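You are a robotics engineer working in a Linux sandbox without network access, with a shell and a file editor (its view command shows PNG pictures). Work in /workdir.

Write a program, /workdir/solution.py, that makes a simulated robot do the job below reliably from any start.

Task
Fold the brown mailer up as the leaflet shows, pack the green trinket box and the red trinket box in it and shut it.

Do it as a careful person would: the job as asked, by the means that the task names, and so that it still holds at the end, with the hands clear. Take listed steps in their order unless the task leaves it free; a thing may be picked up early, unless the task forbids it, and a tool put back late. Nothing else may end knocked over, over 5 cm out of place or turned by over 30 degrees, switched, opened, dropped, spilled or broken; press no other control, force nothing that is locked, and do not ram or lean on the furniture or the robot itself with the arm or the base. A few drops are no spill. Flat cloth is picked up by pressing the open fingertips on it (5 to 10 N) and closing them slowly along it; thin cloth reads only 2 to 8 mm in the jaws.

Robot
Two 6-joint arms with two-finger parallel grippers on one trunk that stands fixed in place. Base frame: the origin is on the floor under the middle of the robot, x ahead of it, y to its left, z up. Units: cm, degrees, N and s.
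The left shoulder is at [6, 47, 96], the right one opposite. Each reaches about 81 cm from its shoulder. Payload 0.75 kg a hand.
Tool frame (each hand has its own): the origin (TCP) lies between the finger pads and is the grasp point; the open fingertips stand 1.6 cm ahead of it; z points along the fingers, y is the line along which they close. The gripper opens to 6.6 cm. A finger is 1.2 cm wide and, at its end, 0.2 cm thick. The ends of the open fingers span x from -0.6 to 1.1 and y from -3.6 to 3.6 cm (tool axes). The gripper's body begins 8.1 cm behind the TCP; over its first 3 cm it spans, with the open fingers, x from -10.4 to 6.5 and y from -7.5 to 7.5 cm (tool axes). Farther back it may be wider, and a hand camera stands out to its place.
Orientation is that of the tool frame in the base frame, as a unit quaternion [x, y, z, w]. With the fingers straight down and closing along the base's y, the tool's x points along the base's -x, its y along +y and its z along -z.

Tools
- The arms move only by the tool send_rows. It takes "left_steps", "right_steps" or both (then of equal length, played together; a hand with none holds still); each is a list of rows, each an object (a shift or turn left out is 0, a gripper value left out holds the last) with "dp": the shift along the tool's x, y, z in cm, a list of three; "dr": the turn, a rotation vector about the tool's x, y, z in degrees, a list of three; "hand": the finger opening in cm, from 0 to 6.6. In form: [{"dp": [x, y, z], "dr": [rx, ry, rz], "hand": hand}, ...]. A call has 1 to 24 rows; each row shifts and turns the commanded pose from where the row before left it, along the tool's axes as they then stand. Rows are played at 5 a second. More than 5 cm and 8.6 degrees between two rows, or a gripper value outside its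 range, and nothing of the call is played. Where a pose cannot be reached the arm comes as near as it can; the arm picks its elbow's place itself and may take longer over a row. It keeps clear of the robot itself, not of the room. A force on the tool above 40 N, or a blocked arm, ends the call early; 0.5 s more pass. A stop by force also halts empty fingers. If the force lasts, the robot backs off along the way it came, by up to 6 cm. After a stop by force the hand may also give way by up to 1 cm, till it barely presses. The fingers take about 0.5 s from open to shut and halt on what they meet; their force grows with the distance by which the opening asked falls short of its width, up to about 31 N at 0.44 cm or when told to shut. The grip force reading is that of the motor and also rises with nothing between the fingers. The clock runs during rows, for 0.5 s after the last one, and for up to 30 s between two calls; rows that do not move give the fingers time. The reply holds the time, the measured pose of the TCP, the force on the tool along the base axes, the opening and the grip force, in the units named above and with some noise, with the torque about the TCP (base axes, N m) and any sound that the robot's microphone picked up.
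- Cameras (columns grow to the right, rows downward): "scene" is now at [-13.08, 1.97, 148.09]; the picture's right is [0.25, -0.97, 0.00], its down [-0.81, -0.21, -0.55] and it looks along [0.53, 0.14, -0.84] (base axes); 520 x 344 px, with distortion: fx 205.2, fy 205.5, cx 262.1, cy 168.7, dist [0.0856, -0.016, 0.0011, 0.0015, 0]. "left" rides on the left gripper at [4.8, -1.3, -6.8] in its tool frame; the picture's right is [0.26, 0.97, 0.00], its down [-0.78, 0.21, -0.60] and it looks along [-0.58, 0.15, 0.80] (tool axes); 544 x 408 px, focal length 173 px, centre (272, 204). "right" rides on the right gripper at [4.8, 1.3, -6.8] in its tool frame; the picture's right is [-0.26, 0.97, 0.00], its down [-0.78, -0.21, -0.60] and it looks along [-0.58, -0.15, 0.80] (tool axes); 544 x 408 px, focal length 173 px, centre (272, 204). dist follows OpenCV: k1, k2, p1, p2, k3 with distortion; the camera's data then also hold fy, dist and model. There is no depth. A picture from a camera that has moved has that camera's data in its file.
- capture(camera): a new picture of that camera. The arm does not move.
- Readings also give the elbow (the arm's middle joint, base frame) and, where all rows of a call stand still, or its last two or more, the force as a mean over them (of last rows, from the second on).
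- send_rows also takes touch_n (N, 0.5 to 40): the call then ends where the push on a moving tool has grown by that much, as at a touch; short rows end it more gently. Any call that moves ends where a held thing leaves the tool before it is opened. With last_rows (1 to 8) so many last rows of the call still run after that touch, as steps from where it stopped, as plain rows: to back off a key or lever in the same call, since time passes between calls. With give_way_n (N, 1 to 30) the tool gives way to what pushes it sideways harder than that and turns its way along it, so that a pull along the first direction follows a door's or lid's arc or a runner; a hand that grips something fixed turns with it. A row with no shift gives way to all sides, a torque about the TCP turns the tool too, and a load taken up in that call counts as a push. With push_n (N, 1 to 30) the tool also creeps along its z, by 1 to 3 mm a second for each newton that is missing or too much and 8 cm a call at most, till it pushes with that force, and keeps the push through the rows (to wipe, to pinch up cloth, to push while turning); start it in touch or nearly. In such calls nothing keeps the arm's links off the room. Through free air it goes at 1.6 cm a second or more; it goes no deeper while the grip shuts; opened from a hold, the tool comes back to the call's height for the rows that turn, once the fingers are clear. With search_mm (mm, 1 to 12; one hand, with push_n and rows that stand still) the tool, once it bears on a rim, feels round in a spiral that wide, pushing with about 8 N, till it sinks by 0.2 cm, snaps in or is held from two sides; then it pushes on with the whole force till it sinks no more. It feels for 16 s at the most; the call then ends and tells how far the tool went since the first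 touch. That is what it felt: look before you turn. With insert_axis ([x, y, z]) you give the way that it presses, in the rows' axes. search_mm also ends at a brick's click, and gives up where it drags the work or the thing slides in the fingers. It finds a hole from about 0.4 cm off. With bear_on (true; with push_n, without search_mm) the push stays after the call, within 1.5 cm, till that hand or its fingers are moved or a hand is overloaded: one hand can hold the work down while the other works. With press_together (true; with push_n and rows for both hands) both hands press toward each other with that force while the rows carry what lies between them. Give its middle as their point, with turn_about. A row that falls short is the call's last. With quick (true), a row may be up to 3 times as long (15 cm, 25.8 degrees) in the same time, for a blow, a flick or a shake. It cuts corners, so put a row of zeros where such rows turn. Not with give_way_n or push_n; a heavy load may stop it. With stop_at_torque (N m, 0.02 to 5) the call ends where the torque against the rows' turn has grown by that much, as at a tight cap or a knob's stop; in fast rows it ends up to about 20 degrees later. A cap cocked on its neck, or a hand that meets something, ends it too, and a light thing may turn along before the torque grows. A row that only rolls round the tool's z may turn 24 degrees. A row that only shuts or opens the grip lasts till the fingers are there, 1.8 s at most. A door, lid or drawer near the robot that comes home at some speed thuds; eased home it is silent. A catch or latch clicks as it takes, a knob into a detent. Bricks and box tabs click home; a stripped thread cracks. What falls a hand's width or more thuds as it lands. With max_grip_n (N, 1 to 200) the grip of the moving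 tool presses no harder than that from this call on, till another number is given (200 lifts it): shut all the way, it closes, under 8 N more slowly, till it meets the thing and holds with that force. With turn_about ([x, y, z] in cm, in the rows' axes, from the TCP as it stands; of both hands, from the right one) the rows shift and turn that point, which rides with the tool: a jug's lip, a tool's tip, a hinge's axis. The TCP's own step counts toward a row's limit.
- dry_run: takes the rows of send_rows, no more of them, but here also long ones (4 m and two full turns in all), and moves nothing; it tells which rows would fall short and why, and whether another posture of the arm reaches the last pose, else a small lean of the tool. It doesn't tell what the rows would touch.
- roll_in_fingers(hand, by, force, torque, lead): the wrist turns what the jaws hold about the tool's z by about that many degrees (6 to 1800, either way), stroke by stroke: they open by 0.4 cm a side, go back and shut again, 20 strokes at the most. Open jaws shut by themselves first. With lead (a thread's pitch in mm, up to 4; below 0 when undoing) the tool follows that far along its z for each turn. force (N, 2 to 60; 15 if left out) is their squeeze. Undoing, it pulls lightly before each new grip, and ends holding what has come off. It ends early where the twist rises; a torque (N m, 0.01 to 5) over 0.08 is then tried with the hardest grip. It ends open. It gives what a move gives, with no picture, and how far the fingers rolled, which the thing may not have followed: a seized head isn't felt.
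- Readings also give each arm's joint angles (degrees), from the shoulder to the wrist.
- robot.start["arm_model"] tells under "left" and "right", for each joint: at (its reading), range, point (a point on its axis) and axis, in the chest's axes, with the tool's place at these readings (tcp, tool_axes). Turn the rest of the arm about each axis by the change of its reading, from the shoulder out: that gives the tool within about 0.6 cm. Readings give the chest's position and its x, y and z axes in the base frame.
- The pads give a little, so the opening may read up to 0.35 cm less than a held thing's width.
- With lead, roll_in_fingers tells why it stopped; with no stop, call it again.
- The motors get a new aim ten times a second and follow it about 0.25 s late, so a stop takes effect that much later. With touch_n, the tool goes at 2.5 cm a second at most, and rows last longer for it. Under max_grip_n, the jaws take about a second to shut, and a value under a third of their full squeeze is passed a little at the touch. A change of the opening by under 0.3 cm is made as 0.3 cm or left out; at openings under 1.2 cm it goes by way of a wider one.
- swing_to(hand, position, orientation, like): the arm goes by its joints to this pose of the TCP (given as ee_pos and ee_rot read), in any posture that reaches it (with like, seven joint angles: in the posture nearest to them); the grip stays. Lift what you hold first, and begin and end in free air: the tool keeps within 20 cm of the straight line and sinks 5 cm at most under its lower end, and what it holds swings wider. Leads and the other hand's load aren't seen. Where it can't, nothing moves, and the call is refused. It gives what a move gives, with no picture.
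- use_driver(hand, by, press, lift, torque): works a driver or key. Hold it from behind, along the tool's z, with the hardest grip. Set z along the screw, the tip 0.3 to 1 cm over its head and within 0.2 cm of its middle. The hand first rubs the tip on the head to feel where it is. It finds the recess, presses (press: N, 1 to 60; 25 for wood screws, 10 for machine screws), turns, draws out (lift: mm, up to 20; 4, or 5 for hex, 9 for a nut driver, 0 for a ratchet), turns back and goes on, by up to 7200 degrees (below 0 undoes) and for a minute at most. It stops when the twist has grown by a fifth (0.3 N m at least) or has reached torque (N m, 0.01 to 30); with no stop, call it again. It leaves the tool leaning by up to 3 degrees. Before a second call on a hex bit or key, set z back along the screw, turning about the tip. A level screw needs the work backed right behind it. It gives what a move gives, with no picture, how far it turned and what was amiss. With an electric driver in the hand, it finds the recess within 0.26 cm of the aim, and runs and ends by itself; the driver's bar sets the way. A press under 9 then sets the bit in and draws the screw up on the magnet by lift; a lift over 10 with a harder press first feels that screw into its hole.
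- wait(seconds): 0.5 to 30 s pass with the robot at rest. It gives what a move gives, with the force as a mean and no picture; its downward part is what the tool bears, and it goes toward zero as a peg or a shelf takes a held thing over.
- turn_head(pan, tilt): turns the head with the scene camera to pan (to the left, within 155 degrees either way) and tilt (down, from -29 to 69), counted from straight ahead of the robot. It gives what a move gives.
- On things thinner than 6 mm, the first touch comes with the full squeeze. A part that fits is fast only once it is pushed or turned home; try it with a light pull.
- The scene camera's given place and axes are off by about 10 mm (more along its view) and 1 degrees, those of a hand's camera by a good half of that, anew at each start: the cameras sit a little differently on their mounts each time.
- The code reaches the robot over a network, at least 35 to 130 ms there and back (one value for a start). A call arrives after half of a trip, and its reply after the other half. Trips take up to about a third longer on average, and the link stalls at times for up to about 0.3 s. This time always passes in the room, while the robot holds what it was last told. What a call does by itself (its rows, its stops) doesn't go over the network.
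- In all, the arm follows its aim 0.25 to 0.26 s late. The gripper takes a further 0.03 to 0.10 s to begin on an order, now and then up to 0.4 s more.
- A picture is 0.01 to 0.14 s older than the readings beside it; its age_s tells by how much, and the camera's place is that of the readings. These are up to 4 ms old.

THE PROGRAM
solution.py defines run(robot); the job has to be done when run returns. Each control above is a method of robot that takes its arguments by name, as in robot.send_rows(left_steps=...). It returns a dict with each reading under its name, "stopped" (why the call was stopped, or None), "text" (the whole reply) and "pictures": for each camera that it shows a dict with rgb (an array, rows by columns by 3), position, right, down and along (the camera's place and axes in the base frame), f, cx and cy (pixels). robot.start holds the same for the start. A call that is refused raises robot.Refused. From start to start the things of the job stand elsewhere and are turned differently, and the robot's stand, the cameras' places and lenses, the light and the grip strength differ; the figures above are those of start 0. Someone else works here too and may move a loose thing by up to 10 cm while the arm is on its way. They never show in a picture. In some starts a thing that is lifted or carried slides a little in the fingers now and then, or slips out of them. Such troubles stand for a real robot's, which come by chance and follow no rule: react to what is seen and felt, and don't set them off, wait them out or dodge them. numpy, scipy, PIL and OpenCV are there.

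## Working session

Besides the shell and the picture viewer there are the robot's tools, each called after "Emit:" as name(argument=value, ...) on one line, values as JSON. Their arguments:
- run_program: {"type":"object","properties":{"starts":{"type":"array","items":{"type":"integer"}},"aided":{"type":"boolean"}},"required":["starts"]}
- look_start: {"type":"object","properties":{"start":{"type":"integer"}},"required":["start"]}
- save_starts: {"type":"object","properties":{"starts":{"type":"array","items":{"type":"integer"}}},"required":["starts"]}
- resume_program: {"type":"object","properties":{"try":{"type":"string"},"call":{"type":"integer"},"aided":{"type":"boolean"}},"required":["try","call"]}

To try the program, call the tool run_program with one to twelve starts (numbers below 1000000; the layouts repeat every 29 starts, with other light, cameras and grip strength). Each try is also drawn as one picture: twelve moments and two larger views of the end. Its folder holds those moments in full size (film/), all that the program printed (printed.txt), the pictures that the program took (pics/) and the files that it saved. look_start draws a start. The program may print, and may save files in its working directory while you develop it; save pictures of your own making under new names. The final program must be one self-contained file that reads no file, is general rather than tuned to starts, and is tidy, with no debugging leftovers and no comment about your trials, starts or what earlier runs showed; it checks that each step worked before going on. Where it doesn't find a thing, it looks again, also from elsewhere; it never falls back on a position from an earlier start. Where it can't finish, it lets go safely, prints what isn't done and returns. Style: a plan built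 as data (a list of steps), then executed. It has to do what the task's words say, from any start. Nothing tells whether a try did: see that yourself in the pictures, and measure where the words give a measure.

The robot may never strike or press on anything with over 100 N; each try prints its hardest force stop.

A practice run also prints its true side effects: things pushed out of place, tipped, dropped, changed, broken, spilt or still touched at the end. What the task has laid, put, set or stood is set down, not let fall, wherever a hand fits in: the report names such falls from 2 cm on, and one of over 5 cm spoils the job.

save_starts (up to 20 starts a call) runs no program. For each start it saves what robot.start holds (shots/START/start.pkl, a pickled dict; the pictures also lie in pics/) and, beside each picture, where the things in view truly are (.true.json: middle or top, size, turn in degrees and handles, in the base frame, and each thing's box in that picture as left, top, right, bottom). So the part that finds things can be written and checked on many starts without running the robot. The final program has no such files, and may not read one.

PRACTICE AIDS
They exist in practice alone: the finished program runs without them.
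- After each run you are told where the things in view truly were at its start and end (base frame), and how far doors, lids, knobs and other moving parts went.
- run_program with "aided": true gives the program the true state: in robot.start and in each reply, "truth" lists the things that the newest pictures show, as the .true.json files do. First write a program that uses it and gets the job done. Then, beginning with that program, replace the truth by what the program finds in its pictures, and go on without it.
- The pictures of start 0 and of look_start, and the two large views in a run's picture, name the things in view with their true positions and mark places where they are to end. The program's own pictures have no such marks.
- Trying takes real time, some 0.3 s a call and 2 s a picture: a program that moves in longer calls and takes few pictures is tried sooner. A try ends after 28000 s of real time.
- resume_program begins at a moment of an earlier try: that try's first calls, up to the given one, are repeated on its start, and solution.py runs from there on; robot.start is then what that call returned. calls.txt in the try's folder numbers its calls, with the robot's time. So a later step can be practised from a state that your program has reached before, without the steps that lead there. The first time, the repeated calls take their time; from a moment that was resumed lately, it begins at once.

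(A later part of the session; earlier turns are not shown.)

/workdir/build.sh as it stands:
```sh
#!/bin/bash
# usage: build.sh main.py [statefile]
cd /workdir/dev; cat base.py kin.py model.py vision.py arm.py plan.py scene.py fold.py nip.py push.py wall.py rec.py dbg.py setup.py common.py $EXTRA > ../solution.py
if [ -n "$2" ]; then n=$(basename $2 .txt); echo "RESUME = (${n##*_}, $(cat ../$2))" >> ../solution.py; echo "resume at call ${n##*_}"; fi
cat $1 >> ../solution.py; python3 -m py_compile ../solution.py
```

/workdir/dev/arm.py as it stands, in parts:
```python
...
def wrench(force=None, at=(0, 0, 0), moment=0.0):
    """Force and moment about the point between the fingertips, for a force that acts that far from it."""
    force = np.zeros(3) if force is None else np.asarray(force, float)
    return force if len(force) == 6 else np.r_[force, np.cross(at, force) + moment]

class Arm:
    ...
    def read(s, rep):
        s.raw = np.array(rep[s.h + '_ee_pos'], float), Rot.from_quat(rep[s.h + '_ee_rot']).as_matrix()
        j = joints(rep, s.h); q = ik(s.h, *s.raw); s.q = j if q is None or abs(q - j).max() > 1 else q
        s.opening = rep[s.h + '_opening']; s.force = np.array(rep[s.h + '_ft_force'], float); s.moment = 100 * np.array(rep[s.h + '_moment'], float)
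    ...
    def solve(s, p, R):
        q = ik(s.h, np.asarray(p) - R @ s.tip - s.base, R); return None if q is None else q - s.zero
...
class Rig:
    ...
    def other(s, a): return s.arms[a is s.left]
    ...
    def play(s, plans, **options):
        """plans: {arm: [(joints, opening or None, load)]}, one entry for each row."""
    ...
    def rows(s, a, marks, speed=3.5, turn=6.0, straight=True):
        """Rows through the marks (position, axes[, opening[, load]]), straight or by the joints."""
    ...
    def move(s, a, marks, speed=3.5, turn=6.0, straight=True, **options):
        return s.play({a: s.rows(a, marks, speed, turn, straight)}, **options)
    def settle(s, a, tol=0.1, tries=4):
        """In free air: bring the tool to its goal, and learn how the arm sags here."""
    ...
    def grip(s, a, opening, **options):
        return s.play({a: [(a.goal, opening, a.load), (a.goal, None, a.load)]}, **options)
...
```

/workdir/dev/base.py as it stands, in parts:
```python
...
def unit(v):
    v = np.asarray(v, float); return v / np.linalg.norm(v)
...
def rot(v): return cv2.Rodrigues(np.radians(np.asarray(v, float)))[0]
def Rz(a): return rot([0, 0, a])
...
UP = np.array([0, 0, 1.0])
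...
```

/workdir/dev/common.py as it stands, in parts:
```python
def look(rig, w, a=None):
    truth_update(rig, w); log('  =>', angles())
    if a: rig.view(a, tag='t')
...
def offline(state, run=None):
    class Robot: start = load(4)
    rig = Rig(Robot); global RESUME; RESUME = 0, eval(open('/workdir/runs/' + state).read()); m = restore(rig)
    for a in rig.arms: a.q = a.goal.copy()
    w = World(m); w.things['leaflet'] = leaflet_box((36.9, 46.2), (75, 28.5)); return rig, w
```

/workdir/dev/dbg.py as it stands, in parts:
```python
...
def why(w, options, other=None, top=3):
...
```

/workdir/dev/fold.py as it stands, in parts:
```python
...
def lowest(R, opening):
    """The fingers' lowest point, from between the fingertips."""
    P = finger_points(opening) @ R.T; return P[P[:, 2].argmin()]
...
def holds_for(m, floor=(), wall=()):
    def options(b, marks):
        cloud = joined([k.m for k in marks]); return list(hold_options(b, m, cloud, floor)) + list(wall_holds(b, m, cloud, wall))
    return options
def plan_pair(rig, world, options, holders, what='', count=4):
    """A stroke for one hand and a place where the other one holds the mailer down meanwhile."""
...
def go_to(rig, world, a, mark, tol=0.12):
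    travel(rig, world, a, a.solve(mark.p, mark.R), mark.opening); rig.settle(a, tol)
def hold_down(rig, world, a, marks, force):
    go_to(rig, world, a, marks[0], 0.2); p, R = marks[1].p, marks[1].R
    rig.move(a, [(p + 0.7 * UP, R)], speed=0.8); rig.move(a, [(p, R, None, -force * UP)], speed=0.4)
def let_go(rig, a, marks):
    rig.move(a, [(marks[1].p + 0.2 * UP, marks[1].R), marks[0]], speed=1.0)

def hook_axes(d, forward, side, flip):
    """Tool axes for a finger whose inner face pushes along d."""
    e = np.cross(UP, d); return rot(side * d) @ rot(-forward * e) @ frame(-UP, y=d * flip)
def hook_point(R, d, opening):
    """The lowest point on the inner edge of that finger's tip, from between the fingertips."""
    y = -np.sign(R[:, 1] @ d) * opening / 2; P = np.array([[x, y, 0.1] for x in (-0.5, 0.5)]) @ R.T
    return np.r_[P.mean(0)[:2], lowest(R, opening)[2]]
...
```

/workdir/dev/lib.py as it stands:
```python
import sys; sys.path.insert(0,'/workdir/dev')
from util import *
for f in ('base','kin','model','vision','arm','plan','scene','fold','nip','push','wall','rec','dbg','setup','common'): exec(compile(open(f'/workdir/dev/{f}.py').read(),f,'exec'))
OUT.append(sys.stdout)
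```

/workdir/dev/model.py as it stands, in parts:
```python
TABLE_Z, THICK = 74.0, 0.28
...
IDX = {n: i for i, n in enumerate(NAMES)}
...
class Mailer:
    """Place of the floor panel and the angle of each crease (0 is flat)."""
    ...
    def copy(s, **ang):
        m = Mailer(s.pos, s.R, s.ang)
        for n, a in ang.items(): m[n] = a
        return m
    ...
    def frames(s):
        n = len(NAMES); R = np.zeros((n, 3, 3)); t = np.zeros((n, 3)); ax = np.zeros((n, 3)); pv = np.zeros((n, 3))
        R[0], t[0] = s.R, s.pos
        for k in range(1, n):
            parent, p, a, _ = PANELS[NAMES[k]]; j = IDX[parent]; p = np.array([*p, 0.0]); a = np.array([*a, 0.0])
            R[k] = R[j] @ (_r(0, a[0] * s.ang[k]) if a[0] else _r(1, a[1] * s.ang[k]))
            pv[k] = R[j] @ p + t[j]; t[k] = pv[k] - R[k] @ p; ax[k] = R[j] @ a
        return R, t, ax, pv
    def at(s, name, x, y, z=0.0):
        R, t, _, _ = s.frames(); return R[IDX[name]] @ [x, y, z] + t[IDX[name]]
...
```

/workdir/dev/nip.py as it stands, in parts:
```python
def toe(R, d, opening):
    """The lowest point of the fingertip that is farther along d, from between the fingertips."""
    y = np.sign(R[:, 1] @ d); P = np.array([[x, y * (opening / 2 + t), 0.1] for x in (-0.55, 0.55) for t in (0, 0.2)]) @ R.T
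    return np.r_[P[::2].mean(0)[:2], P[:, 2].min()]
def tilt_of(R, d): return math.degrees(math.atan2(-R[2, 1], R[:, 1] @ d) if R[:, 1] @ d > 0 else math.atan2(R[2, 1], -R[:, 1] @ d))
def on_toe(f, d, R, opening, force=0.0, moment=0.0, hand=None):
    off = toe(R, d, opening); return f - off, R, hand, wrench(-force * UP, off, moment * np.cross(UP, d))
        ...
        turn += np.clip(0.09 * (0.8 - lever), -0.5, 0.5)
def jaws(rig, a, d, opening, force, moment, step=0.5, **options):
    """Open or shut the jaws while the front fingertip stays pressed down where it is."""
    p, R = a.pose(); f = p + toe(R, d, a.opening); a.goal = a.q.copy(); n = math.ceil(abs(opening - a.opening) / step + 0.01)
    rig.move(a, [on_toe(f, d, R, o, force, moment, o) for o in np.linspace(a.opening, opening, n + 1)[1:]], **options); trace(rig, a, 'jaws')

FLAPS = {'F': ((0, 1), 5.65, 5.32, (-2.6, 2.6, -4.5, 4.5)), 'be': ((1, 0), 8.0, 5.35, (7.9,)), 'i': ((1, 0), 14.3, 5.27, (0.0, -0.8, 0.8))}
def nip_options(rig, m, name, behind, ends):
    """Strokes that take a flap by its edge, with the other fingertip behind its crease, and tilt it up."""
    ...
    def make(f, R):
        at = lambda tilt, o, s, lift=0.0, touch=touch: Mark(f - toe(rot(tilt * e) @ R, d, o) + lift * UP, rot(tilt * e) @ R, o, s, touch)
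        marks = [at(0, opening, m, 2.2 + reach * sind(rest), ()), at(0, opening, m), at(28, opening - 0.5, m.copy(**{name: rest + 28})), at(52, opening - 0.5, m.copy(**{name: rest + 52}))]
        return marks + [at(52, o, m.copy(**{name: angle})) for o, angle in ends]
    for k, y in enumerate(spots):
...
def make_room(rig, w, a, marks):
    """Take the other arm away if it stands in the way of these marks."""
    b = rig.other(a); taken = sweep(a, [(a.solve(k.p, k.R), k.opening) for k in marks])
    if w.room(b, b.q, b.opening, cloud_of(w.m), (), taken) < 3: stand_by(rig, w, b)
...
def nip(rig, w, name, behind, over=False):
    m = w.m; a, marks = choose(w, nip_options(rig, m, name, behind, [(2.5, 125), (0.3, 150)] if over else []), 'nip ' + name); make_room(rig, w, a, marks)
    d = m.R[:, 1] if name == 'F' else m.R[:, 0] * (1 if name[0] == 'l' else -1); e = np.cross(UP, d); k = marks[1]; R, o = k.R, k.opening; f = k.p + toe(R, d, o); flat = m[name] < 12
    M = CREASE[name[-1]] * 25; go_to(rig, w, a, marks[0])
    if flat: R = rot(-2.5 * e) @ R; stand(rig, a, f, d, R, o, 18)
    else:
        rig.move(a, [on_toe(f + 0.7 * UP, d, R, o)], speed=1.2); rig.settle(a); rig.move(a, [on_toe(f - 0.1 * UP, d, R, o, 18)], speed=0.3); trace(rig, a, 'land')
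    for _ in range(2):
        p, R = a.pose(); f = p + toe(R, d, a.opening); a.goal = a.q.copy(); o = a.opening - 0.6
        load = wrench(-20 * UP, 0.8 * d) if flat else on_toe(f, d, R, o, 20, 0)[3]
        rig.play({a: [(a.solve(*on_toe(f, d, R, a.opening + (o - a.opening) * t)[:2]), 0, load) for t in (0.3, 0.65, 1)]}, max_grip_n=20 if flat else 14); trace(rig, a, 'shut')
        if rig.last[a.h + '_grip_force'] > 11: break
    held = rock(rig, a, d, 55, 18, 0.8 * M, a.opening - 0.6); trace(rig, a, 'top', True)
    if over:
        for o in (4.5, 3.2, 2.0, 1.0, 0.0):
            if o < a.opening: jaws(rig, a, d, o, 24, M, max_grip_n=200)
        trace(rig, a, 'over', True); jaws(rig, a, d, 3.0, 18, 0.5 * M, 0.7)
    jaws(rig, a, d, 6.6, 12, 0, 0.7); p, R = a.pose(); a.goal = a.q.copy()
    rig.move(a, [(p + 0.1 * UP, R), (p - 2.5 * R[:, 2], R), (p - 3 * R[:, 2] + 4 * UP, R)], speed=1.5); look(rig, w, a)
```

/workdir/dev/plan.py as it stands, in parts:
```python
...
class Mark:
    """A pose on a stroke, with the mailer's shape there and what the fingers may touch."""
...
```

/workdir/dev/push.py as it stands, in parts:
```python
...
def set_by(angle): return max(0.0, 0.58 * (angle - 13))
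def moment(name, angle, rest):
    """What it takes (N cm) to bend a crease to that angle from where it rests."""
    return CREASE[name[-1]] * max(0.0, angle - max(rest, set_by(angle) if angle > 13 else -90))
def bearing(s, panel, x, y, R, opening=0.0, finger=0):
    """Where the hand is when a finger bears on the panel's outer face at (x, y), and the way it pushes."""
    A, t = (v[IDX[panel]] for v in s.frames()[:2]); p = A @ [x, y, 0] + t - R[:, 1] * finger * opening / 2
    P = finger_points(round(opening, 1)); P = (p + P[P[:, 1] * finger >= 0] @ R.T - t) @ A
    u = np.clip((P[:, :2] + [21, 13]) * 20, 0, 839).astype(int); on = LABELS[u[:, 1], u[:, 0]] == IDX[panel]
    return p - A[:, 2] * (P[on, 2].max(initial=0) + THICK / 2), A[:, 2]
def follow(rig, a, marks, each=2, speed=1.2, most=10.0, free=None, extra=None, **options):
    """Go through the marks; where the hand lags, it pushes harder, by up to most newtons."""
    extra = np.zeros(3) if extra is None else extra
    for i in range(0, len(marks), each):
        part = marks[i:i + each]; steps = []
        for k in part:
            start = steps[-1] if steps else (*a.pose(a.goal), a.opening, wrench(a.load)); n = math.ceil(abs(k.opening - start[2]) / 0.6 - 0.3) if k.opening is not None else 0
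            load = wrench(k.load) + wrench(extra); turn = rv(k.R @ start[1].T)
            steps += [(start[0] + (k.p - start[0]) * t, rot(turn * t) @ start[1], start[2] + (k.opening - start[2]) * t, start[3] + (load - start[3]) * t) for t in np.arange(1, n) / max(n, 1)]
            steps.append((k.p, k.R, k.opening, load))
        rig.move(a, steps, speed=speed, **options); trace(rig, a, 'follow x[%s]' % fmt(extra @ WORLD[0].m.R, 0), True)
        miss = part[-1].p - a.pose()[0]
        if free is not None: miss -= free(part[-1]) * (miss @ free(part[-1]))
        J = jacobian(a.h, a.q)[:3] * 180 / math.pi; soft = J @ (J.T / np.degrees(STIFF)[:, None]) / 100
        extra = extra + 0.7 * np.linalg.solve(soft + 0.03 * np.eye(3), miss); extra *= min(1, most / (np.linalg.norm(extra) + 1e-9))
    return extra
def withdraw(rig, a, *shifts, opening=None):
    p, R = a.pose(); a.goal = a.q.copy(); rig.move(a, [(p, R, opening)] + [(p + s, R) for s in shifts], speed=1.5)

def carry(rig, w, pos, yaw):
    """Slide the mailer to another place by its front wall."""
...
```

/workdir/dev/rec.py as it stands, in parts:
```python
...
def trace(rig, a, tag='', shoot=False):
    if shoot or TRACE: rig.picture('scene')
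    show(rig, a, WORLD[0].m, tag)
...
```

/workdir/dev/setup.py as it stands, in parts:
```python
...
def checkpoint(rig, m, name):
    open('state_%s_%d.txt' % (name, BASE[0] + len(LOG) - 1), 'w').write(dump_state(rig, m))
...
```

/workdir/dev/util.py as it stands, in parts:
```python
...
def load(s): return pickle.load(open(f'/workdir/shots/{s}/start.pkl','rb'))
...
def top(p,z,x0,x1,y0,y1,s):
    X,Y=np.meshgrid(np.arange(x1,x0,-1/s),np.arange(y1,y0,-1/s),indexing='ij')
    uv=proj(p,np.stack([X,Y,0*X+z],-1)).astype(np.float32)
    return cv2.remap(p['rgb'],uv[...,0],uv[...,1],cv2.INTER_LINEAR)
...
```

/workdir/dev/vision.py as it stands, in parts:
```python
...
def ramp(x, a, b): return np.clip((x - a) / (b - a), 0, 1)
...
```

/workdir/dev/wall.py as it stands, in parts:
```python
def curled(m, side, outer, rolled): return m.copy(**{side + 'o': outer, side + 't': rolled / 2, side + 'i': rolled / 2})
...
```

```bash
cd /workdir/dev && python3 - <<'E'
import re
s=open('nip.py').read()
s=s.replace("""def jaws(rig, a, d, opening, force, moment, step=0.5, **options):
    \"\"\"Open or shut the jaws while the front fingertip stays pressed down where it is.\"\"\"
    p, R = a.pose(); f = p + toe(R, d, a.opening); a.goal = a.q.copy(); n = math.ceil(abs(opening - a.opening) / step + 0.01)
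    rig.move(a, [on_toe(f, d, R, o, force, moment, o) for o in np.linspace(a.opening, opening, n + 1)[1:]], **options); trace(rig, a, 'jaws')
""","""def steepest(opening): return min(55, 45 + 2 * opening)
def jaws(rig, a, d, opening, force, moment, step=0.5, **options):
    \"\"\"Open or shut the jaws while the front fingertip stays pressed down where it is.\"\"\"
    p, R = a.pose(); f = p + toe(R, d, a.opening); a.goal = a.q.copy(); n = math.ceil(abs(opening - a.opening) / step + 0.01)
    eased = lambda o: rot(np.cross(UP, d) * min(0, steepest(o) - tilt_of(R, d))) @ R
    rig.move(a, [on_toe(f, d, eased(o), o, force, moment, o) for o in np.linspace(a.opening, opening, n + 1)[1:]], **options); trace(rig, a, 'jaws', True)
""")
s=s.replace("[at(52, o, m.copy(**{name: angle})) for o, angle in ends]","[at(steepest(o), o, m.copy(**{name: angle})) for o, angle in ends]")
s=s.replace("[(2.5, 125), (0.3, 150)] if over","[(2.5, 125), (1.0, 150)] if over")
open('nip.py','w').write(s)
s=open('fold.py').read()
s=s.replace("""    go_to(rig, world, a, marks[0], 0.2); p, R = marks[1].p, marks[1].R
    rig.move(a, [(p + 0.7 * UP, R)], speed=0.8); rig.move(a, [(p, R, None, -force * UP)], speed=0.4)
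def let_go(rig, a, marks):
    rig.move(a, [(marks[1].p + 0.2 * UP, marks[1].R), marks[0]], speed=1.0)
""","""    go_to(rig, world, a, marks[0], 0.2); p, R = marks[-1].p, marks[-1].R
    if len(marks) == 2:
        rig.move(a, [(p + 0.7 * UP, R)], speed=0.8); rig.move(a, [(p, R, None, -force * UP)], speed=0.4)
    else:
        rig.move(a, [marks[1]], speed=1.2); rig.settle(a); rig.grip(a, 0, max_grip_n=200); rig.move(a, [(p, R, None, -force * UP)], speed=0.4)
def let_go(rig, a, marks):
    if len(marks) == 2: rig.move(a, [(marks[1].p + 0.2 * UP, marks[1].R), marks[0]], speed=1.0)
    else:
        rig.move(a, [(marks[1].p, marks[1].R)], speed=0.8); rig.grip(a, marks[1].opening); rig.move(a, [marks[0]], speed=1.2)
""")
open('fold.py','w').write(s)
E
cat > e15.py <<'E'
def main(rig, w):
    carry(rig, w, (34, 12), -62); checkpoint(rig, w.m, 'carried')
    for ear in ('lbe', 'rbe'):
        nip(rig, w, ear, 0.7); checkpoint(rig, w.m, ear + '1')
        nip(rig, w, ear, 1.2, True); checkpoint(rig, w.m, ear + '2')
E
cat > /tmp/a.py <<'E'
exec(open('/workdir/dev/lib.py').read())
rig,w=offline('019_start4/state_F_165.txt'); m0=w.m
for name,st in (('lbe',dict(F=82,lbe=28)),('rbe',dict(F=82,rbe=28))):
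  for pose in ((33,13,-60),(34,12,-62),(32,14,-50)):
    w.m=Mailer([pose[0],pose[1],74.14],Rz(pose[2])).copy(**st)
    print(name,pose); why(w,list(nip_options(rig,w.m,name,1.2,[(2.5,125),(1.,150)])),top=1)
E
python3 /tmp/a.py
```

```text
lbe (33, 13, -60)
   14 reachable; {'r0far': 14}
    left c0.0 s0.0 gap 0.41 mark 4 body-B z[0.0 0.0 -1.0] x[0.0 1.0 0.0]
lbe (34, 12, -62)
   12 reachable; {'l4q1': 2, 'r0far': 14}
    left c0.0 s0.3 gap 0.41 mark 4 body-floor z[0.0 0.0 -1.0] x[-0.0 1.0 0.0]
lbe (32, 14, -50)
   14 reachable; {'r0far': 14}
    left c0.0 s0.0 gap 0.40 mark 4 body-L z[0.0 0.0 -1.0] x[-0.0 -1.0 0.0]
rbe (33, 13, -60)
   4 reachable; {'l3q3': 2, 'r0far': 12, 'r1q1': 2}
    left c0.3 s0.1 gap 0.24 mark 4 table z[-0.0 -0.1 -1.0] x[-0.0 -1.0 0.1]
rbe (34, 12, -62)
   3 reachable; {'l3q3': 2, 'l1q1': 2, 'r0far': 12, 'r1q1': 1, 'r2far': 1}
    left c0.3 s0.1 gap 0.24 mark 4 table z[-0.0 -0.1 -1.0] x[0.0 -1.0 0.1]
rbe (32, 14, -50)
   3 reachable; {'l2q4': 3, 'r0far': 14}
    left c1.3 s0.0 gap -0.09 mark 5 table z[0.0 -0.3 -1.0] x[-0.0 -1.0 0.3]
```

```bash
cd /workdir && sed -i 's/(34, 12), -62/(33, 13), -62/' dev/e15.py && ./build.sh e15.py runs/019_start4/state_F_165.txt
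```

```text
resume at call 165
```

Emit:
resume_program(try="019_start4", call=165, aided=true)

```text
start 4: the program ran to its end; ended at 301 s after 120 calls; force stops 2, the hardest at 40 N; side effects: none; picture: runs/022_start4/film.png
truly, at the start (base frame, cm): brown mailer middle [36.8, 13.6, 74.1], turned -76.0 degrees; green trinket box middle [57.3, -11.4, 75.7], turned 76.0 degrees; brown mailer inside top [37.2, 13.7, 74.3], turned -76.0 degrees; red trinket box middle [59.2, -4.3, 75.7], turned 76.0 degrees; brown mailer front wall middle [28.8, 11.6, 74.1], turned to 0.0 degrees (shut 90.0, open 0.0); brown mailer left front ear middle [26.4, 21.8, 74.1], turned to -0.0 degrees (shut 90.0, open 0.0); brown mailer left outer wall middle [34.2, 24.3, 74.1], turned to -0.0 degrees (shut 90.0, open 0.0); brown mailer left wall top middle [33.5, 27.2, 74.1], turned to 0.0 degrees (shut 90.0, open 0.0); brown mailer left inner wall middle [32.8, 30.0, 74.1], turned to 0.0 degrees (shut 90.0, open 0.0); brown mailer back wall middle [44.9, 15.6, 74.1], turned to -0.0 degrees (shut 90.0, open 0.0); brown mailer left back ear middle [42.3, 25.7, 74.1], turned to 0.0 degrees (shut 90.0, open 0.0); brown mailer right front ear middle [31.4, 1.5, 74.1], turned to -0.0 degrees (shut 90.0, open 0.0); brown mailer right outer wall middle [39.5, 2.9, 74.1], turned to -0.0 degrees (shut 90.0, open 0.0); brown mailer right wall top middle [40.2, 0.0, 74.1], turned to 0.0 degrees (shut 90.0, open 0.0); brown mailer right back ear middle [47.3, 5.4, 74.1], turned to 0.0 degrees (shut 90.0, open 0.0); brown mailer lid middle [52.8, 17.5, 74.1], turned to -0.0 degrees (shut 90.0, open 0.0)
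truly, at the end (base frame, cm): brown mailer middle [32.7, 17.5, 74.1], turned -69.0 degrees; green trinket box middle [57.3, -11.4, 75.7], turned 76.0 degrees; brown mailer inside top [33.0, 17.6, 74.3], turned -69.0 degrees; red trinket box middle [59.2, -4.3, 75.7], turned 76.0 degrees; brown mailer right back ear middle [43.9, 11.0, 75.6], turned to 35.7 degrees (shut 90.0, open 0.0); brown mailer back wall middle [40.5, 20.4, 74.1], turned to -0.0 degrees (shut 90.0, open 0.0); brown mailer right outer wall middle [36.6, 7.2, 74.2], turned to 0.4 degrees (shut 90.0, open 0.0); brown mailer right lid wing middle [51.4, 14.8, 74.2], turned to 0.8 degrees (shut 90.0, open 0.0); brown mailer right wall top middle [37.6, 4.4, 74.2], turned to -0.0 degrees (shut 90.0, open 0.0); brown mailer lid middle [48.1, 23.3, 74.2], turned to 0.1 degrees (shut 90.0, open 0.0); brown mailer right inner wall middle [38.7, 1.6, 74.2], turned to -0.0 degrees (shut 90.0, open 0.0); brown mailer right front ear middle [29.5, 5.5, 76.6], turned to -33.9 degrees (shut 90.0, open 0.0); brown mailer front wall middle [27.2, 15.4, 76.8], turned to 86.6 degrees (shut 90.0, open 0.0); brown mailer left back ear middle [36.6, 30.1, 74.5], turned to 8.6 degrees (shut 90.0, open 0.0); brown mailer tuck flap middle [55.3, 26.0, 74.2], turned to -0.0 degrees (shut 90.0, open 0.0); brown mailer left lid wing middle [44.9, 31.9, 74.2], turned to 1.0 degrees (shut 90.0, open 0.0)
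truly, parts that move: brown mailer front wall turns from 90 (shut) to 0 (open) degrees: 0 at the start, 0 to 87.4 on the way, 86.6 at the end; brown mailer left front ear turns from 90 (shut) to 0 (open) degrees: -0 at the start, -34.1 to -0 on the way, -33.9 at the end; brown mailer left outer wall turns from 90 (shut) to 0 (open) degrees: -0 at the start, -0 to 0.7 on the way, 0.2 at the end; brown mailer left wall top turns from 90 (shut) to 0 (open) degrees: 0 at the start, 0 to 0 on the way, -0 at the end; brown mailer left inner wall turns from 90 (shut) to 0 (open) degrees: 0 at the start, 0 to 0 on the way, -0 at the end; brown mailer back wall turns from 90 (shut) to 0 (open) degrees: -0 at the start, -0 to 0.2 on the way, -0 at the end; brown mailer left back ear turns from 90 (shut) to 0 (open) degrees: 0 at the start, 0 to 43.3 on the way, 8.6 at the end; brown mailer right front ear turns from 90 (shut) to 0 (open) degrees: -0 at the start, -34.1 to -0 on the way, -33.9 at the end
```

```bash
cd /workdir && cat runs/022_start4/out.txt; ls runs/022_start4
```

```text
plan carry left cost 0.24 gap 1.00 z [ 0.    0.05 -1.  ] x [-1. -0.  0.]
grip l#171 [-2.3 -5.8 3.4] e[0.1 -0.0 -0.1] F[1 -0 5] M[-1 22 3] o0.18 g33 F=87 lfe=-34 rfe=-34 |38.7 14.4 -80
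  => F=87 lfe=-34 rfe=-34 |33.5 13.0 -63
plan nip lbe left cost 0.00 gap 1.00 z [ 0.  0. -1.] x [0. 1. 0.]
stand -2.4 lever -4.9 l#188 [-10.8 7.7 0.2] e[-0.2 -0.2 0.1] F[-2 -1 27] M[16 88 6] o6.60 g0 F=87 lfe=-34 |33.6 13.0 -63
stand -2.3 lever 0.3 l#189 [-10.8 7.7 0.2] e[-0.2 -0.2 0.1] F[-6 -3 25] M[18 -5 8] o6.60 g0 F=87 lfe=-34 |33.6 13.0 -63
shut l#190 [-10.6 7.7 0.2] e[-0.1 0.0 0.0] F[-6 -0 22] M[21 -50 -10] o5.49 g18 F=87 lbe=1 lfe=-34 |33.5 13.2 -63
rock 17.5 l#191 [-10.5 7.7 1.2] e[-0.1 -0.0 -0.0] F[-3 -2 19] M[5 -46 14] o4.91 g19 F=87 lbe=20 lfe=-34 |33.5 13.1 -63
rock 36.3 l#192 [-10.1 7.6 1.9] e[0.1 -0.0 -0.0] F[1 0 17] M[15 -32 11] o4.89 g19 F=87 lbe=39 lfe=-34 |33.5 13.1 -63
top l#193 [-10.1 7.6 1.9] e[0.1 -0.0 -0.0] F[1 0 17] M[15 -32 11] o4.89 g19 F=87 lbe=39 lfe=-34 |33.5 13.1 -63
jaws l#195 [-10.7 7.6 2.4] e[0.1 -0.0 -0.0] F[4 1 8] M[8 -13 4] o6.50 g0 F=87 lbe=14 lfe=-34 |33.5 13.1 -63
  => F=87 lbe=14 lfe=-34 |33.5 13.1 -63
plan nip lbe left cost 0.91 gap 0.40 z [ 0.  0. -1.] x [0. 1. 0.]
land l#206 [-10.3 7.8 0.4] e[-0.2 -0.1 0.1] F[-3 -3 24] M[4 -77 -11] o6.58 g0 F=87 lbe=14 lfe=-34 |33.5 13.1 -63
shut l#207 [-10.1 7.9 0.4] e[-0.1 0.0 -0.0] F[-4 -2 20] M[16 -58 8] o5.85 g13 F=87 lbe=15 lfe=-34 |33.5 13.2 -63
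rock 20.1 l#208 [-10.2 7.8 1.2] e[-0.3 -0.0 -0.1] F[-4 -0 18] M[14 -30 4] o4.84 g11 F=87 lbe=35 lfe=-34 |33.6 13.1 -63
top l#209 [-10.2 7.8 1.2] e[-0.3 -0.0 -0.1] F[-4 -0 18] M[14 -30 4] o4.84 g11 F=87 lbe=35 lfe=-34 |33.6 13.1 -63
jaws l#211 [-10.2 7.8 1.2] e[-0.2 0.0 0.0] F[-3 -1 23] M[9 -45 -11] o4.84 g12 F=87 lbe=35 lfe=-34 |33.6 13.1 -63
jaws l#213 [-10.2 7.8 1.3] e[-0.8 0.0 0.3] F[-10 -3 33] M[19 -44 -17] o4.78 g32 F=87 lbe=36 lfe=-34 |33.6 13.1 -63
STOP stopped in row 6 (left hand): the force on the tool passed its limit at 40 N (the readings are from after the stop); the commanded pose is now the measured one []
jaws l#215 [-10.1 7.8 1.8] e[0.0 0.0 0.0] F[-5 -3 18] M[9 -14 4] o3.87 g18 F=87 lbe=43 lfe=-34 lw=1 |33.9 12.8 -62
STOP stopped in row 9 (left hand): the force on the tool passed its limit at 40 N (the readings are from after the stop); the commanded pose is now the measured one []
jaws l#217 [-9.6 7.9 2.4] e[0.0 0.0 0.0] F[0 -0 0] M[-3 6 1] o4.29 g0 F=87 lbe=20 lfe=-34 lw=1 |34.1 12.5 -62
jaws l#219 [-9.4 7.6 0.4] e[-1.7 -0.3 -1.2] F[-11 -3 17] M[11 13 -1] o0.00 g26 F=87 lfe=-34 lw=1 |33.9 13.2 -60
over l#220 [-9.4 7.6 0.4] e[-1.7 -0.3 -1.2] F[-11 -3 17] M[11 13 -1] o0.00 g26 F=87 lfe=-34 lw=1 |33.9 13.2 -60
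jaws l#222 [-10.4 7.6 1.1] e[0.2 0.0 0.1] F[6 1 13] M[12 -13 7] o2.99 g0 F=87 lfe=-34 lw=1 |34.1 12.9 -60
jaws l#224 [-12.0 7.7 1.9] e[0.1 0.0 -0.0] F[4 0 9] M[7 -16 3] o6.55 g0 F=87 lfe=-34 lw=1 |34.2 12.8 -60
  => F=87 lbe=8 lfe=-34 lw=1 |34.2 12.9 -61
plan nip rbe left cost 0.79 gap 0.58 z [-0.   -0.14 -0.99] x [-0.   -0.99  0.14]
stand -3.6 lever -3.0 l#239 [10.2 7.9 0.3] e[-0.4 -0.0 0.1] F[-7 -2 21] M[-7 -55 2] o6.50 g0 F=87 lbe=8 rfe=-34 |34.2 12.9 -61
stand -3.4 lever -1.5 l#240 [10.2 7.9 0.3] e[-0.4 -0.0 0.1] F[1 1 14] M[-8 -28 5] o6.50 g0 F=87 lbe=8 rfe=-34 |34.2 12.9 -61
stand -2.8 lever -1.7 l#241 [10.2 7.9 0.3] e[-0.4 -0.0 0.1] F[1 0 13] M[-8 -30 -1] o6.53 g0 F=87 lbe=8 rfe=-34 |34.2 12.9 -61
stand -2.8 lever -1.7 l#242 [10.2 7.9 0.3] e[-0.4 -0.0 0.1] F[2 0 14] M[-6 -31 -4] o6.53 g0 F=87 lbe=8 rfe=-34 |34.2 12.9 -61
stand -2.8 lever -1.4 l#243 [10.2 7.9 0.3] e[-0.4 -0.0 0.1] F[1 1 15] M[-2 -25 2] o6.53 g0 F=87 lbe=8 rfe=-34 |34.2 12.9 -61
shut l#244 [10.0 7.8 0.3] e[0.1 -0.1 0.0] F[6 0 8] M[3 21 9] o4.50 g9 F=87 lbe=8 rbe=1 rfe=-34 |33.7 13.9 -61
shut l#245 [9.8 7.7 0.4] e[0.1 -0.1 0.1] F[10 1 11] M[-3 36 5] o3.74 g15 F=87 lbe=8 rbe=2 rfe=-34 |33.4 14.5 -62
rock 16.2 l#246 [9.4 7.7 1.4] e[-0.2 -0.0 0.4] F[3 1 14] M[-3 58 6] o3.46 g19 F=87 lbe=8 rbe=20 rfe=-34 |33.3 14.8 -63
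rock 35.2 l#247 [8.9 7.7 2.4] e[-0.2 -0.0 0.5] F[1 1 13] M[3 37 -11] o3.30 g19 F=87 lbe=8 lw=1 rbe=38 rfe=-34 |33.4 15.1 -64
rock 51.3 l#248 [7.3 7.1 0.9] e[-1.3 -0.6 -1.9] F[0 -0 2] M[3 7 3] o0.00 g4 F=87 lbe=8 lw=1 rbe=9 rfe=-34 |33.1 15.9 -66
top l#249 [7.3 7.1 0.9] e[-1.3 -0.6 -1.9] F[0 -0 2] M[3 7 3] o0.00 g4 F=87 lbe=8 lw=1 rbe=9 rfe=-34 |33.1 15.9 -66
jaws l#251 [8.7 6.8 3.0] e[-0.6 -0.1 -0.4] F[-2 -1 4] M[-6 7 0] o6.55 g0 F=87 lbe=8 lw=1 rfe=-34 |32.8 16.3 -66
  => F=87 lbe=8 lw=1 rbe=8 rfe=-34 |32.8 16.3 -66
plan nip rbe left cost 1.61 gap 0.40 z [ 0.  0. -1.] x [ 0. -1.  0.]
stand -3.3 lever -3.7 l#260 [9.9 7.8 0.2] e[-0.2 -0.1 0.0] F[-8 -3 22] M[1 -66 9] o6.50 g0 F=87 lbe=8 lw=1 rbe=8 rfe=-34 |32.8 16.4 -66
stand -3.0 lever -1.9 l#261 [9.9 7.8 0.2] e[-0.2 -0.1 0.0] F[-0 -1 16] M[-3 -34 8] o6.50 g0 F=87 lbe=8 lw=1 rbe=8 rfe=-34 |32.8 16.4 -66
stand -2.6 lever -1.4 l#262 [9.9 7.8 0.2] e[-0.2 -0.1 0.0] F[-1 -0 15] M[-6 -25 0] o6.50 g0 F=87 lbe=8 lw=1 rbe=8 rfe=-34 |32.8 16.4 -66
stand -2.6 lever -0.7 l#263 [9.9 7.8 0.2] e[-0.2 -0.1 0.0] F[0 1 15] M[-1 -13 -1] o6.50 g0 F=87 lbe=8 lw=1 rbe=8 rfe=-34 |32.8 16.4 -66
shut l#264 [9.9 7.7 0.2] e[0.3 -0.1 0.0] F[4 1 10] M[-9 12 4] o4.99 g11 F=87 lbe=9 lw=1 rbe=9 rfe=-34 |32.4 17.1 -66
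shut l#265 [10.0 7.6 0.4] e[0.4 -0.1 0.2] F[7 2 13] M[8 27 3] o4.34 g16 F=87 lbe=9 lw=1 rbe=12 rfe=-34 |32.4 17.3 -67
rock 17.0 l#266 [9.7 7.6 1.3] e[-0.2 0.0 0.1] F[-1 -0 17] M[-19 61 -12] o4.29 g19 F=87 lbe=9 lw=1 rbe=30 rfe=-34 |32.4 17.4 -67
rock 35.9 l#267 [9.5 7.6 2.2] e[0.1 0.0 0.2] F[-0 -0 13] M[0 26 -11] o4.26 g19 F=87 lbe=9 lw=1 rbe=49 rfe=-34 |32.5 17.5 -69
rock 54.8 l#268 [9.0 7.9 2.8] e[0.0 0.2 0.1] F[-6 -0 20] M[1 30 -4] o4.16 g18 F=87 lbe=9 lw=1 rbe=68 rfe=-34 |32.7 17.3 -69
top l#269 [9.0 7.9 2.8] e[0.0 0.2 0.1] F[-6 -0 20] M[1 30 -4] o4.16 g18 F=87 lbe=9 lw=1 rbe=68 rfe=-34 |32.7 17.3 -69
jaws l#271 [9.1 7.9 2.7] e[0.3 -0.0 0.4] F[-5 -3 26] M[-15 7 -3] o4.11 g31 F=87 lbe=9 lw=1 rbe=66 rfe=-34 |32.7 17.2 -69
jaws l#273 [9.2 7.9 2.9] e[0.7 -0.0 1.0] F[-2 -2 25] M[-29 -1 -12] o3.72 g33 F=87 lbe=9 lw=1 rbe=65 rfe=-34 |32.7 17.2 -69
jaws l#275 [9.3 7.9 3.1] e[0.9 -0.1 1.3] F[-1 -1 26] M[-41 -2 -1] o3.28 g33 F=87 lbe=9 lw=1 rbe=66 rfe=-34 |32.7 17.2 -69
jaws l#277 [9.4 7.8 3.2] e[1.2 -0.1 1.4] F[1 -1 25] M[-36 8 -3] o2.99 g34 F=87 lbe=9 lw=1 rbe=65 rfe=-34 rw=1 |32.7 17.2 -69
over l#278 [9.4 7.8 3.2] e[1.2 -0.1 1.4] F[1 -1 25] M[-36 8 -3] o2.99 g34 F=87 lbe=9 lw=1 rbe=65 rfe=-34 rw=1 |32.7 17.2 -69
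jaws l#280 [9.2 7.8 3.0] e[-0.2 -0.0 -0.2] F[-2 -1 9] M[-6 7 1] o3.41 g13 F=87 lbe=9 lw=1 rbe=60 rfe=-34 rw=1 |32.6 17.5 -69
jaws l#282 [9.6 7.3 2.9] e[-0.7 -0.4 -1.3] F[-1 -2 -2] M[-0 -5 -1] o6.58 g0 F=87 lbe=9 lw=1 rbe=36 rfe=-34 rw=1 |32.7 17.5 -69
  => F=87 lbe=9 lw=1 rbe=36 rfe=-34 rw=1 |32.7 17.5 -69
calls.txt
film
film.png
log.pkl
out.txt
pics
printed.txt
solution.py
state_carried_180.txt
state_lbe1_198.txt
state_lbe2_227.txt
state_rbe1_254.txt
state_rbe2_285.txt
```

```bash
cd /workdir
cat > dev/lift.py <<'E'

EDGES = {'F': (5.65, 5.32, (-2.6, 2.6, -5.0)), 'be': (8.0, 5.35, (7.9,)), 'i': (14.3, 5.27, (0.0,))}
def lift_options(rig, m, name, top):
    """The inner face of a finger takes a lying flap by its edge, gets under it and takes it round to the angle top."""
    crease, reach, spots = EDGES[name if name == 'F' else name[1:]]; sx = -1 if name[0] == 'l' else 1; side = name[0]; opening = 3.4
    d = m.R[:, 1] if name == 'F' else -sx * m.R[:, 0]; spot = lambda r, y: (y, -crease - r) if name == 'F' else (sx * (crease + r), y)
    if name[-1] == 'i':
        touch = (side + 'o', side + 't', name, 'table'); hinges = touch[:3]
        shapes = [curled(m, side, max(o, m[side + 'o']), max(u, m[name] * 2)) for o, u in ((1, 2), (4, 6), (9, 12), (16, 21), (25, 30), (35, 37), (46, 44), (58, 50), (70, 56), (82, 62)) if o <= top]
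    else:
        touch = (name, 'table'); hinges = (name,)
        shapes = [m.copy(**{name: t}) for t in (2, 6, 13, 22, 33, 45, 58, 72, 88, 104, 120, 136, 152) if m[name] < t < top - 4] + [m.copy(**{name: top})]
    def make(R, y):
        off = hook_point(R, d, opening); finger = -np.sign(R[:, 1] @ d); edge = m.at(name, *spot(reach, y), -THICK / 2); low = np.r_[edge[:2], max(TABLE_Z, edge[2] - 1.2)]
        marks = [Mark(edge - 0.6 * d + 2.2 * UP - off, R, opening, m), Mark(low - 0.55 * d - off, R, opening, m, touch)]; lap = edge[2] - low[2]
        for s in shapes:
            slope = sum(s[n] for n in hinges); radius = reach - 1.7 * ramp(slope, 35, 90); inward = unit(s.at(name, *spot(0, y)) - s.at(name, *spot(1, y)))
            p = bearing(s, name, *spot(radius - lap * (slope < 90), y), R, opening, finger)[0] if slope > 40 else s.at(name, *spot(reach, y), -THICK / 2) - lap * UP - off
            marks.append(Mark(p, R, opening, s, touch, wrench(bending_force(m, s, hinges, s.at(name, *spot(radius, y))) + inward * 4.5 * ramp(slope, 70, 25), off)))
        return marks
    for k, y in enumerate(spots):
        for a in rig.arms:
            for lean in (0, 10, -10, 20, -20, 30, -30):
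                for flip in (1, -1): yield 0.2 * k + (lean / 20) ** 2, a, lambda R=hook_axes(d, 7, lean, flip), y=y: make(R, y)
def bending_force(m, s, names, point):
    """The force at a point that holds these creases in the shape s."""
    _, _, axes, pivots = s.frames(); arms = np.array([np.cross(axes[IDX[n]], point - pivots[IDX[n]]) for n in names])
    need = np.array([moment(n, s[n], m[n]) for n in names]); return np.linalg.solve(arms.T @ arms + 1.0 * np.eye(3), arms.T @ need)
def plan_lift(rig, w, name, top):
    m = w.m; sx = -1 if name[0] == 'l' else 1
    if name == 'F': holds = holds_for(m, [(0.05 * abs(x - 3) + 0.1 * abs(y), x, y) for x in (1, 4, 6.5) for y in (-1, 1.5)])
    elif name[-1] == 'e': holds = holds_for(m, [(0.05 * x + 0.1 * (8 - y), -sx * x, y) for x in (1, 4, 6.5) for y in (8, 4)])
    else: holds = holds_for(m, [(0.1 * (x + 3), -sx * x, y) for x in (-1, 1, 3) for y in (-1.5, 0.5)], [(0.6 + 0.1 * x, -sx * x) for x in (2.2, 4)])
    return plan_pair(rig, w, lift_options(rig, m, name, top), holds, 'lift ' + name)
def lift(rig, w, name, top):
    m = w.m; a, marks, hold, _ = plan_lift(rig, w, name, top); b = rig.other(a); make_room(rig, w, b, hold); k = marks[1]
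    d = m.R[:, 1] if name == 'F' else m.R[:, 0] * (1 if name[0] == 'l' else -1)
    hold_down(rig, w, b, hold, 20); trace(rig, b, 'hold'); go_to(rig, w, a, marks[0]); rig.move(a, [(k.p + 0.6 * UP, k.R)], speed=1.0); rig.settle(a); rise = 0.0
    if k.p[2] + lowest(k.R, k.opening)[2] < TABLE_Z + 0.1:
        rig.move(a, [(k.p, k.R, None, -4 * UP)], speed=0.3); trace(rig, a, 'land'); rise = (a.pose()[0] - k.p) @ UP
    p = k.p + rise * UP; rig.move(a, [(p, k.R), (p + 0.5 * d, k.R, None, 1.0 * d), (p + 0.55 * d, k.R, None, 4.5 * d)], speed=0.2); trace(rig, a, 'slide', True)
    for k in marks[2:]: k.p = k.p + rise * UP
    follow(rig, a, marks[2:7], each=5, speed=0.5, brace=b); follow(rig, a, marks[7:], each=2, most=5, brace=b)
    rest = set_by(top) - 12; back = [k for k in marks[:1:-1] if k.m[name[0] + 'o' if name[-1] == 'i' else name] > rest]
    follow(rig, a, [Mark(k.p, k.R, k.opening, k.m, (), wrench(k.load) * ramp(-i, -len(back) * 0.7, 1)) for i, k in enumerate(back)][1:], each=9, speed=1.5, brace=b)
    withdraw(rig, a, -1.0 * d, -1.0 * d + 5 * UP); let_go(rig, b, hold); look(rig, w, a)
E
python3 - <<'E'
s=open('/workdir/dev/push.py').read()
s=s.replace("def follow(rig, a, marks, each=2, speed=1.2, most=10.0, free=None, extra=None, **options):","def follow(rig, a, marks, each=2, speed=1.2, most=10.0, free=None, extra=None, brace=None, **options):")
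s=s.replace("        rig.move(a, steps, speed=speed, **options); trace","""        plans = {a: rig.rows(a, steps, speed)}
        if brace: plans[brace] = [(brace.goal, None, np.r_[-0.6 * load[:2], brace.load[2]]) for _, _, load in plans[a]]
        rig.play(plans, **options); trace""")
open('/workdir/dev/push.py','w').write(s)
E
sed -i 's/push.py wall.py/push.py wall.py lift.py/' build.sh; sed -i "s/'wall',/'wall','lift',/" dev/lib.py
cat > /tmp/map1.py <<'E'
exec(open('/workdir/dev/lib.py').read())
rig,w=offline('019_start4/state_F_165.txt'); m0=w.m; QUIET.append(1); del w.things['leaflet']
S1=dict(F=82,lfe=-15,rfe=-15)
ops={'F':({},lambda:plan_lift(rig,w,'F',95)[3]),'lbe':(S1,lambda:plan_lift(rig,w,'lbe',166)[3]),'rbe':(S1,lambda:plan_lift(rig,w,'rbe',166)[3])}
names=list(ops)
print(' '*14,' '.join('%6s'%n for n in names))
for x,y,yaw in eval(sys.argv[1]):
    out=[]
    for n in names:
        st,f=ops[n]; w.m=Mailer([x,y,74.14],Rz(yaw)).copy(**st)
        try: out.append('%6.1f'%f())
        except Trouble: out.append('     -')
    print('%4d %4d %4d'%(x,y,yaw),' '.join(out),flush=True)
E
time (python3 /tmp/map1.py "[(x,y,yaw) for x in (33,37) for y in (2,7,12) for yaw in (-45,-60)]" & python3 /tmp/map1.py "[(x,y,yaw) for x in (35,38) for y in (2,7,12) for yaw in (-75,-90)]" > /tmp/o2; wait; cat /tmp/o2)
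```

```text
                    F    lbe    rbe
  33    2  -45    1.7    1.8    4.2
  33    2  -60    5.5    1.9    3.9
  33    7  -45    1.6    2.1    5.2
  33    7  -60    5.5    2.1    3.7
  33   12  -45    1.6    2.8      -
  33   12  -60    5.4    2.3      -
  37    2  -45    1.4    1.8    4.3
  37    2  -60    1.6    2.0    4.0
  37    7  -45    0.9    2.1    5.8
  37    7  -60    1.6    2.0    4.6
  37   12  -45    1.8    4.4      -
  37   12  -60    1.7    2.5      -
                    F    lbe    rbe
  35    2  -75      -    2.0    3.2
  35    2  -90      -    1.9    2.6
  35    7  -75      -    2.0    3.2
  35    7  -90      -    1.7    3.2
  35   12  -75      -    1.9      -
  35   12  -90      -    1.7      -
  38    2  -75    1.9    2.0    3.2
  38    2  -90    4.5    2.0    2.7
  38    7  -75    1.8    2.0    4.2
  38    7  -90    4.5    1.7    3.8
  38   12  -75    1.8    1.9      -
  38   12  -90    4.8    1.7      -
real	0m58.242s
user	1m52.428s
sys	0m0.303s
```

```bash
cd /workdir && cat > dev/e15.py <<'E'
def main(rig, w):
    carry(rig, w, (35, 7), -72); checkpoint(rig, w.m, 'carried')
    for ear in ('lbe', 'rbe'):
        lift(rig, w, ear, 166); checkpoint(rig, w.m, ear)
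E
./build.sh e15.py runs/022_start4/state_carried_180.txt
```

```text
resume at call 180
```

Emit:
resume_program(try="022_start4", call=180, aided=true)

```text
start 4: the program ran to its end; ended at 287 s after 90 calls; force stops 0; side effects: none; picture: runs/023_start4/film.png
truly, at the start (base frame, cm): brown mailer middle [36.8, 13.6, 74.1], turned -76.0 degrees; green trinket box middle [57.3, -11.4, 75.7], turned 76.0 degrees; brown mailer inside top [37.2, 13.7, 74.3], turned -76.0 degrees; red trinket box middle [59.2, -4.3, 75.7], turned 76.0 degrees; brown mailer front wall middle [28.8, 11.6, 74.1], turned to 0.0 degrees (shut 90.0, open 0.0); brown mailer left front ear middle [26.4, 21.8, 74.1], turned to -0.0 degrees (shut 90.0, open 0.0); brown mailer left outer wall middle [34.2, 24.3, 74.1], turned to -0.0 degrees (shut 90.0, open 0.0); brown mailer left wall top middle [33.5, 27.2, 74.1], turned to 0.0 degrees (shut 90.0, open 0.0); brown mailer left inner wall middle [32.8, 30.0, 74.1], turned to 0.0 degrees (shut 90.0, open 0.0); brown mailer back wall middle [44.9, 15.6, 74.1], turned to -0.0 degrees (shut 90.0, open 0.0); brown mailer left back ear middle [42.3, 25.7, 74.1], turned to 0.0 degrees (shut 90.0, open 0.0); brown mailer right front ear middle [31.4, 1.5, 74.1], turned to -0.0 degrees (shut 90.0, open 0.0); brown mailer right outer wall middle [39.5, 2.9, 74.1], turned to -0.0 degrees (shut 90.0, open 0.0); brown mailer right wall top middle [40.2, 0.0, 74.1], turned to 0.0 degrees (shut 90.0, open 0.0); brown mailer right back ear middle [47.3, 5.4, 74.1], turned to 0.0 degrees (shut 90.0, open 0.0); brown mailer lid middle [52.8, 17.5, 74.1], turned to -0.0 degrees (shut 90.0, open 0.0)
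truly, at the end (base frame, cm): brown mailer middle [35.9, 6.8, 74.1], turned -72.0 degrees; green trinket box middle [57.3, -11.4, 75.7], turned 76.0 degrees; brown mailer inside top [36.3, 7.0, 74.3], turned -72.0 degrees; red trinket box middle [59.2, -4.3, 75.7], turned 76.0 degrees; brown mailer left back ear middle [40.5, 19.3, 74.2], turned to 0.0 degrees (shut 90.0, open 0.0); brown mailer back wall middle [43.8, 9.4, 74.1], turned to 0.0 degrees (shut 90.0, open 0.0); brown mailer left outer wall middle [32.6, 17.3, 74.2], turned to 0.5 degrees (shut 90.0, open 0.0); brown mailer right back ear middle [46.8, -0.6, 74.6], turned to 9.6 degrees (shut 90.0, open 0.0); brown mailer left wall top middle [31.7, 20.2, 74.2], turned to -0.0 degrees (shut 90.0, open 0.0); brown mailer front wall middle [30.4, 5.1, 76.8], turned to 86.8 degrees (shut 90.0, open 0.0); brown mailer right outer wall middle [39.2, -3.6, 74.2], turned to 0.4 degrees (shut 90.0, open 0.0); brown mailer left front ear middle [26.0, 14.2, 76.6], turned to -34.0 degrees (shut 90.0, open 0.0); brown mailer right wall top middle [40.1, -6.5, 74.2], turned to -0.1 degrees (shut 90.0, open 0.0); brown mailer left inner wall middle [30.8, 23.0, 74.2], turned to -0.0 degrees (shut 90.0, open 0.0); brown mailer right lid wing middle [54.4, 3.2, 74.2], turned to 0.2 degrees (shut 90.0, open 0.0); brown mailer left lid wing middle [48.9, 20.5, 74.2], turned to 0.2 degrees (shut 90.0, open 0.0)
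truly, parts that move: brown mailer front wall turns from 90 (shut) to 0 (open) degrees: 0 at the start, 0 to 87.4 on the way, 86.8 at the end; brown mailer left front ear turns from 90 (shut) to 0 (open) degrees: -0 at the start, -34.1 to -0 on the way, -34 at the end; brown mailer left outer wall turns from 90 (shut) to 0 (open) degrees: -0 at the start, -0 to 0.7 on the way, 0.5 at the end; brown mailer left wall top turns from 90 (shut) to 0 (open) degrees: 0 at the start, 0 to 0 on the way, -0 at the end; brown mailer left inner wall turns from 90 (shut) to 0 (open) degrees: 0 at the start, 0 to 0 on the way, -0 at the end; brown mailer back wall turns from 90 (shut) to 0 (open) degrees: -0 at the start, -0 to 0.1 on the way, 0 at the end; brown mailer left back ear turns from 90 (shut) to 0 (open) degrees: 0 at the start, 0 to 1.7 on the way, 0 at the end; brown mailer right front ear turns from 90 (shut) to 0 (open) degrees: -0 at the start, -34.1 to -0 on the way, -34 at the end
```

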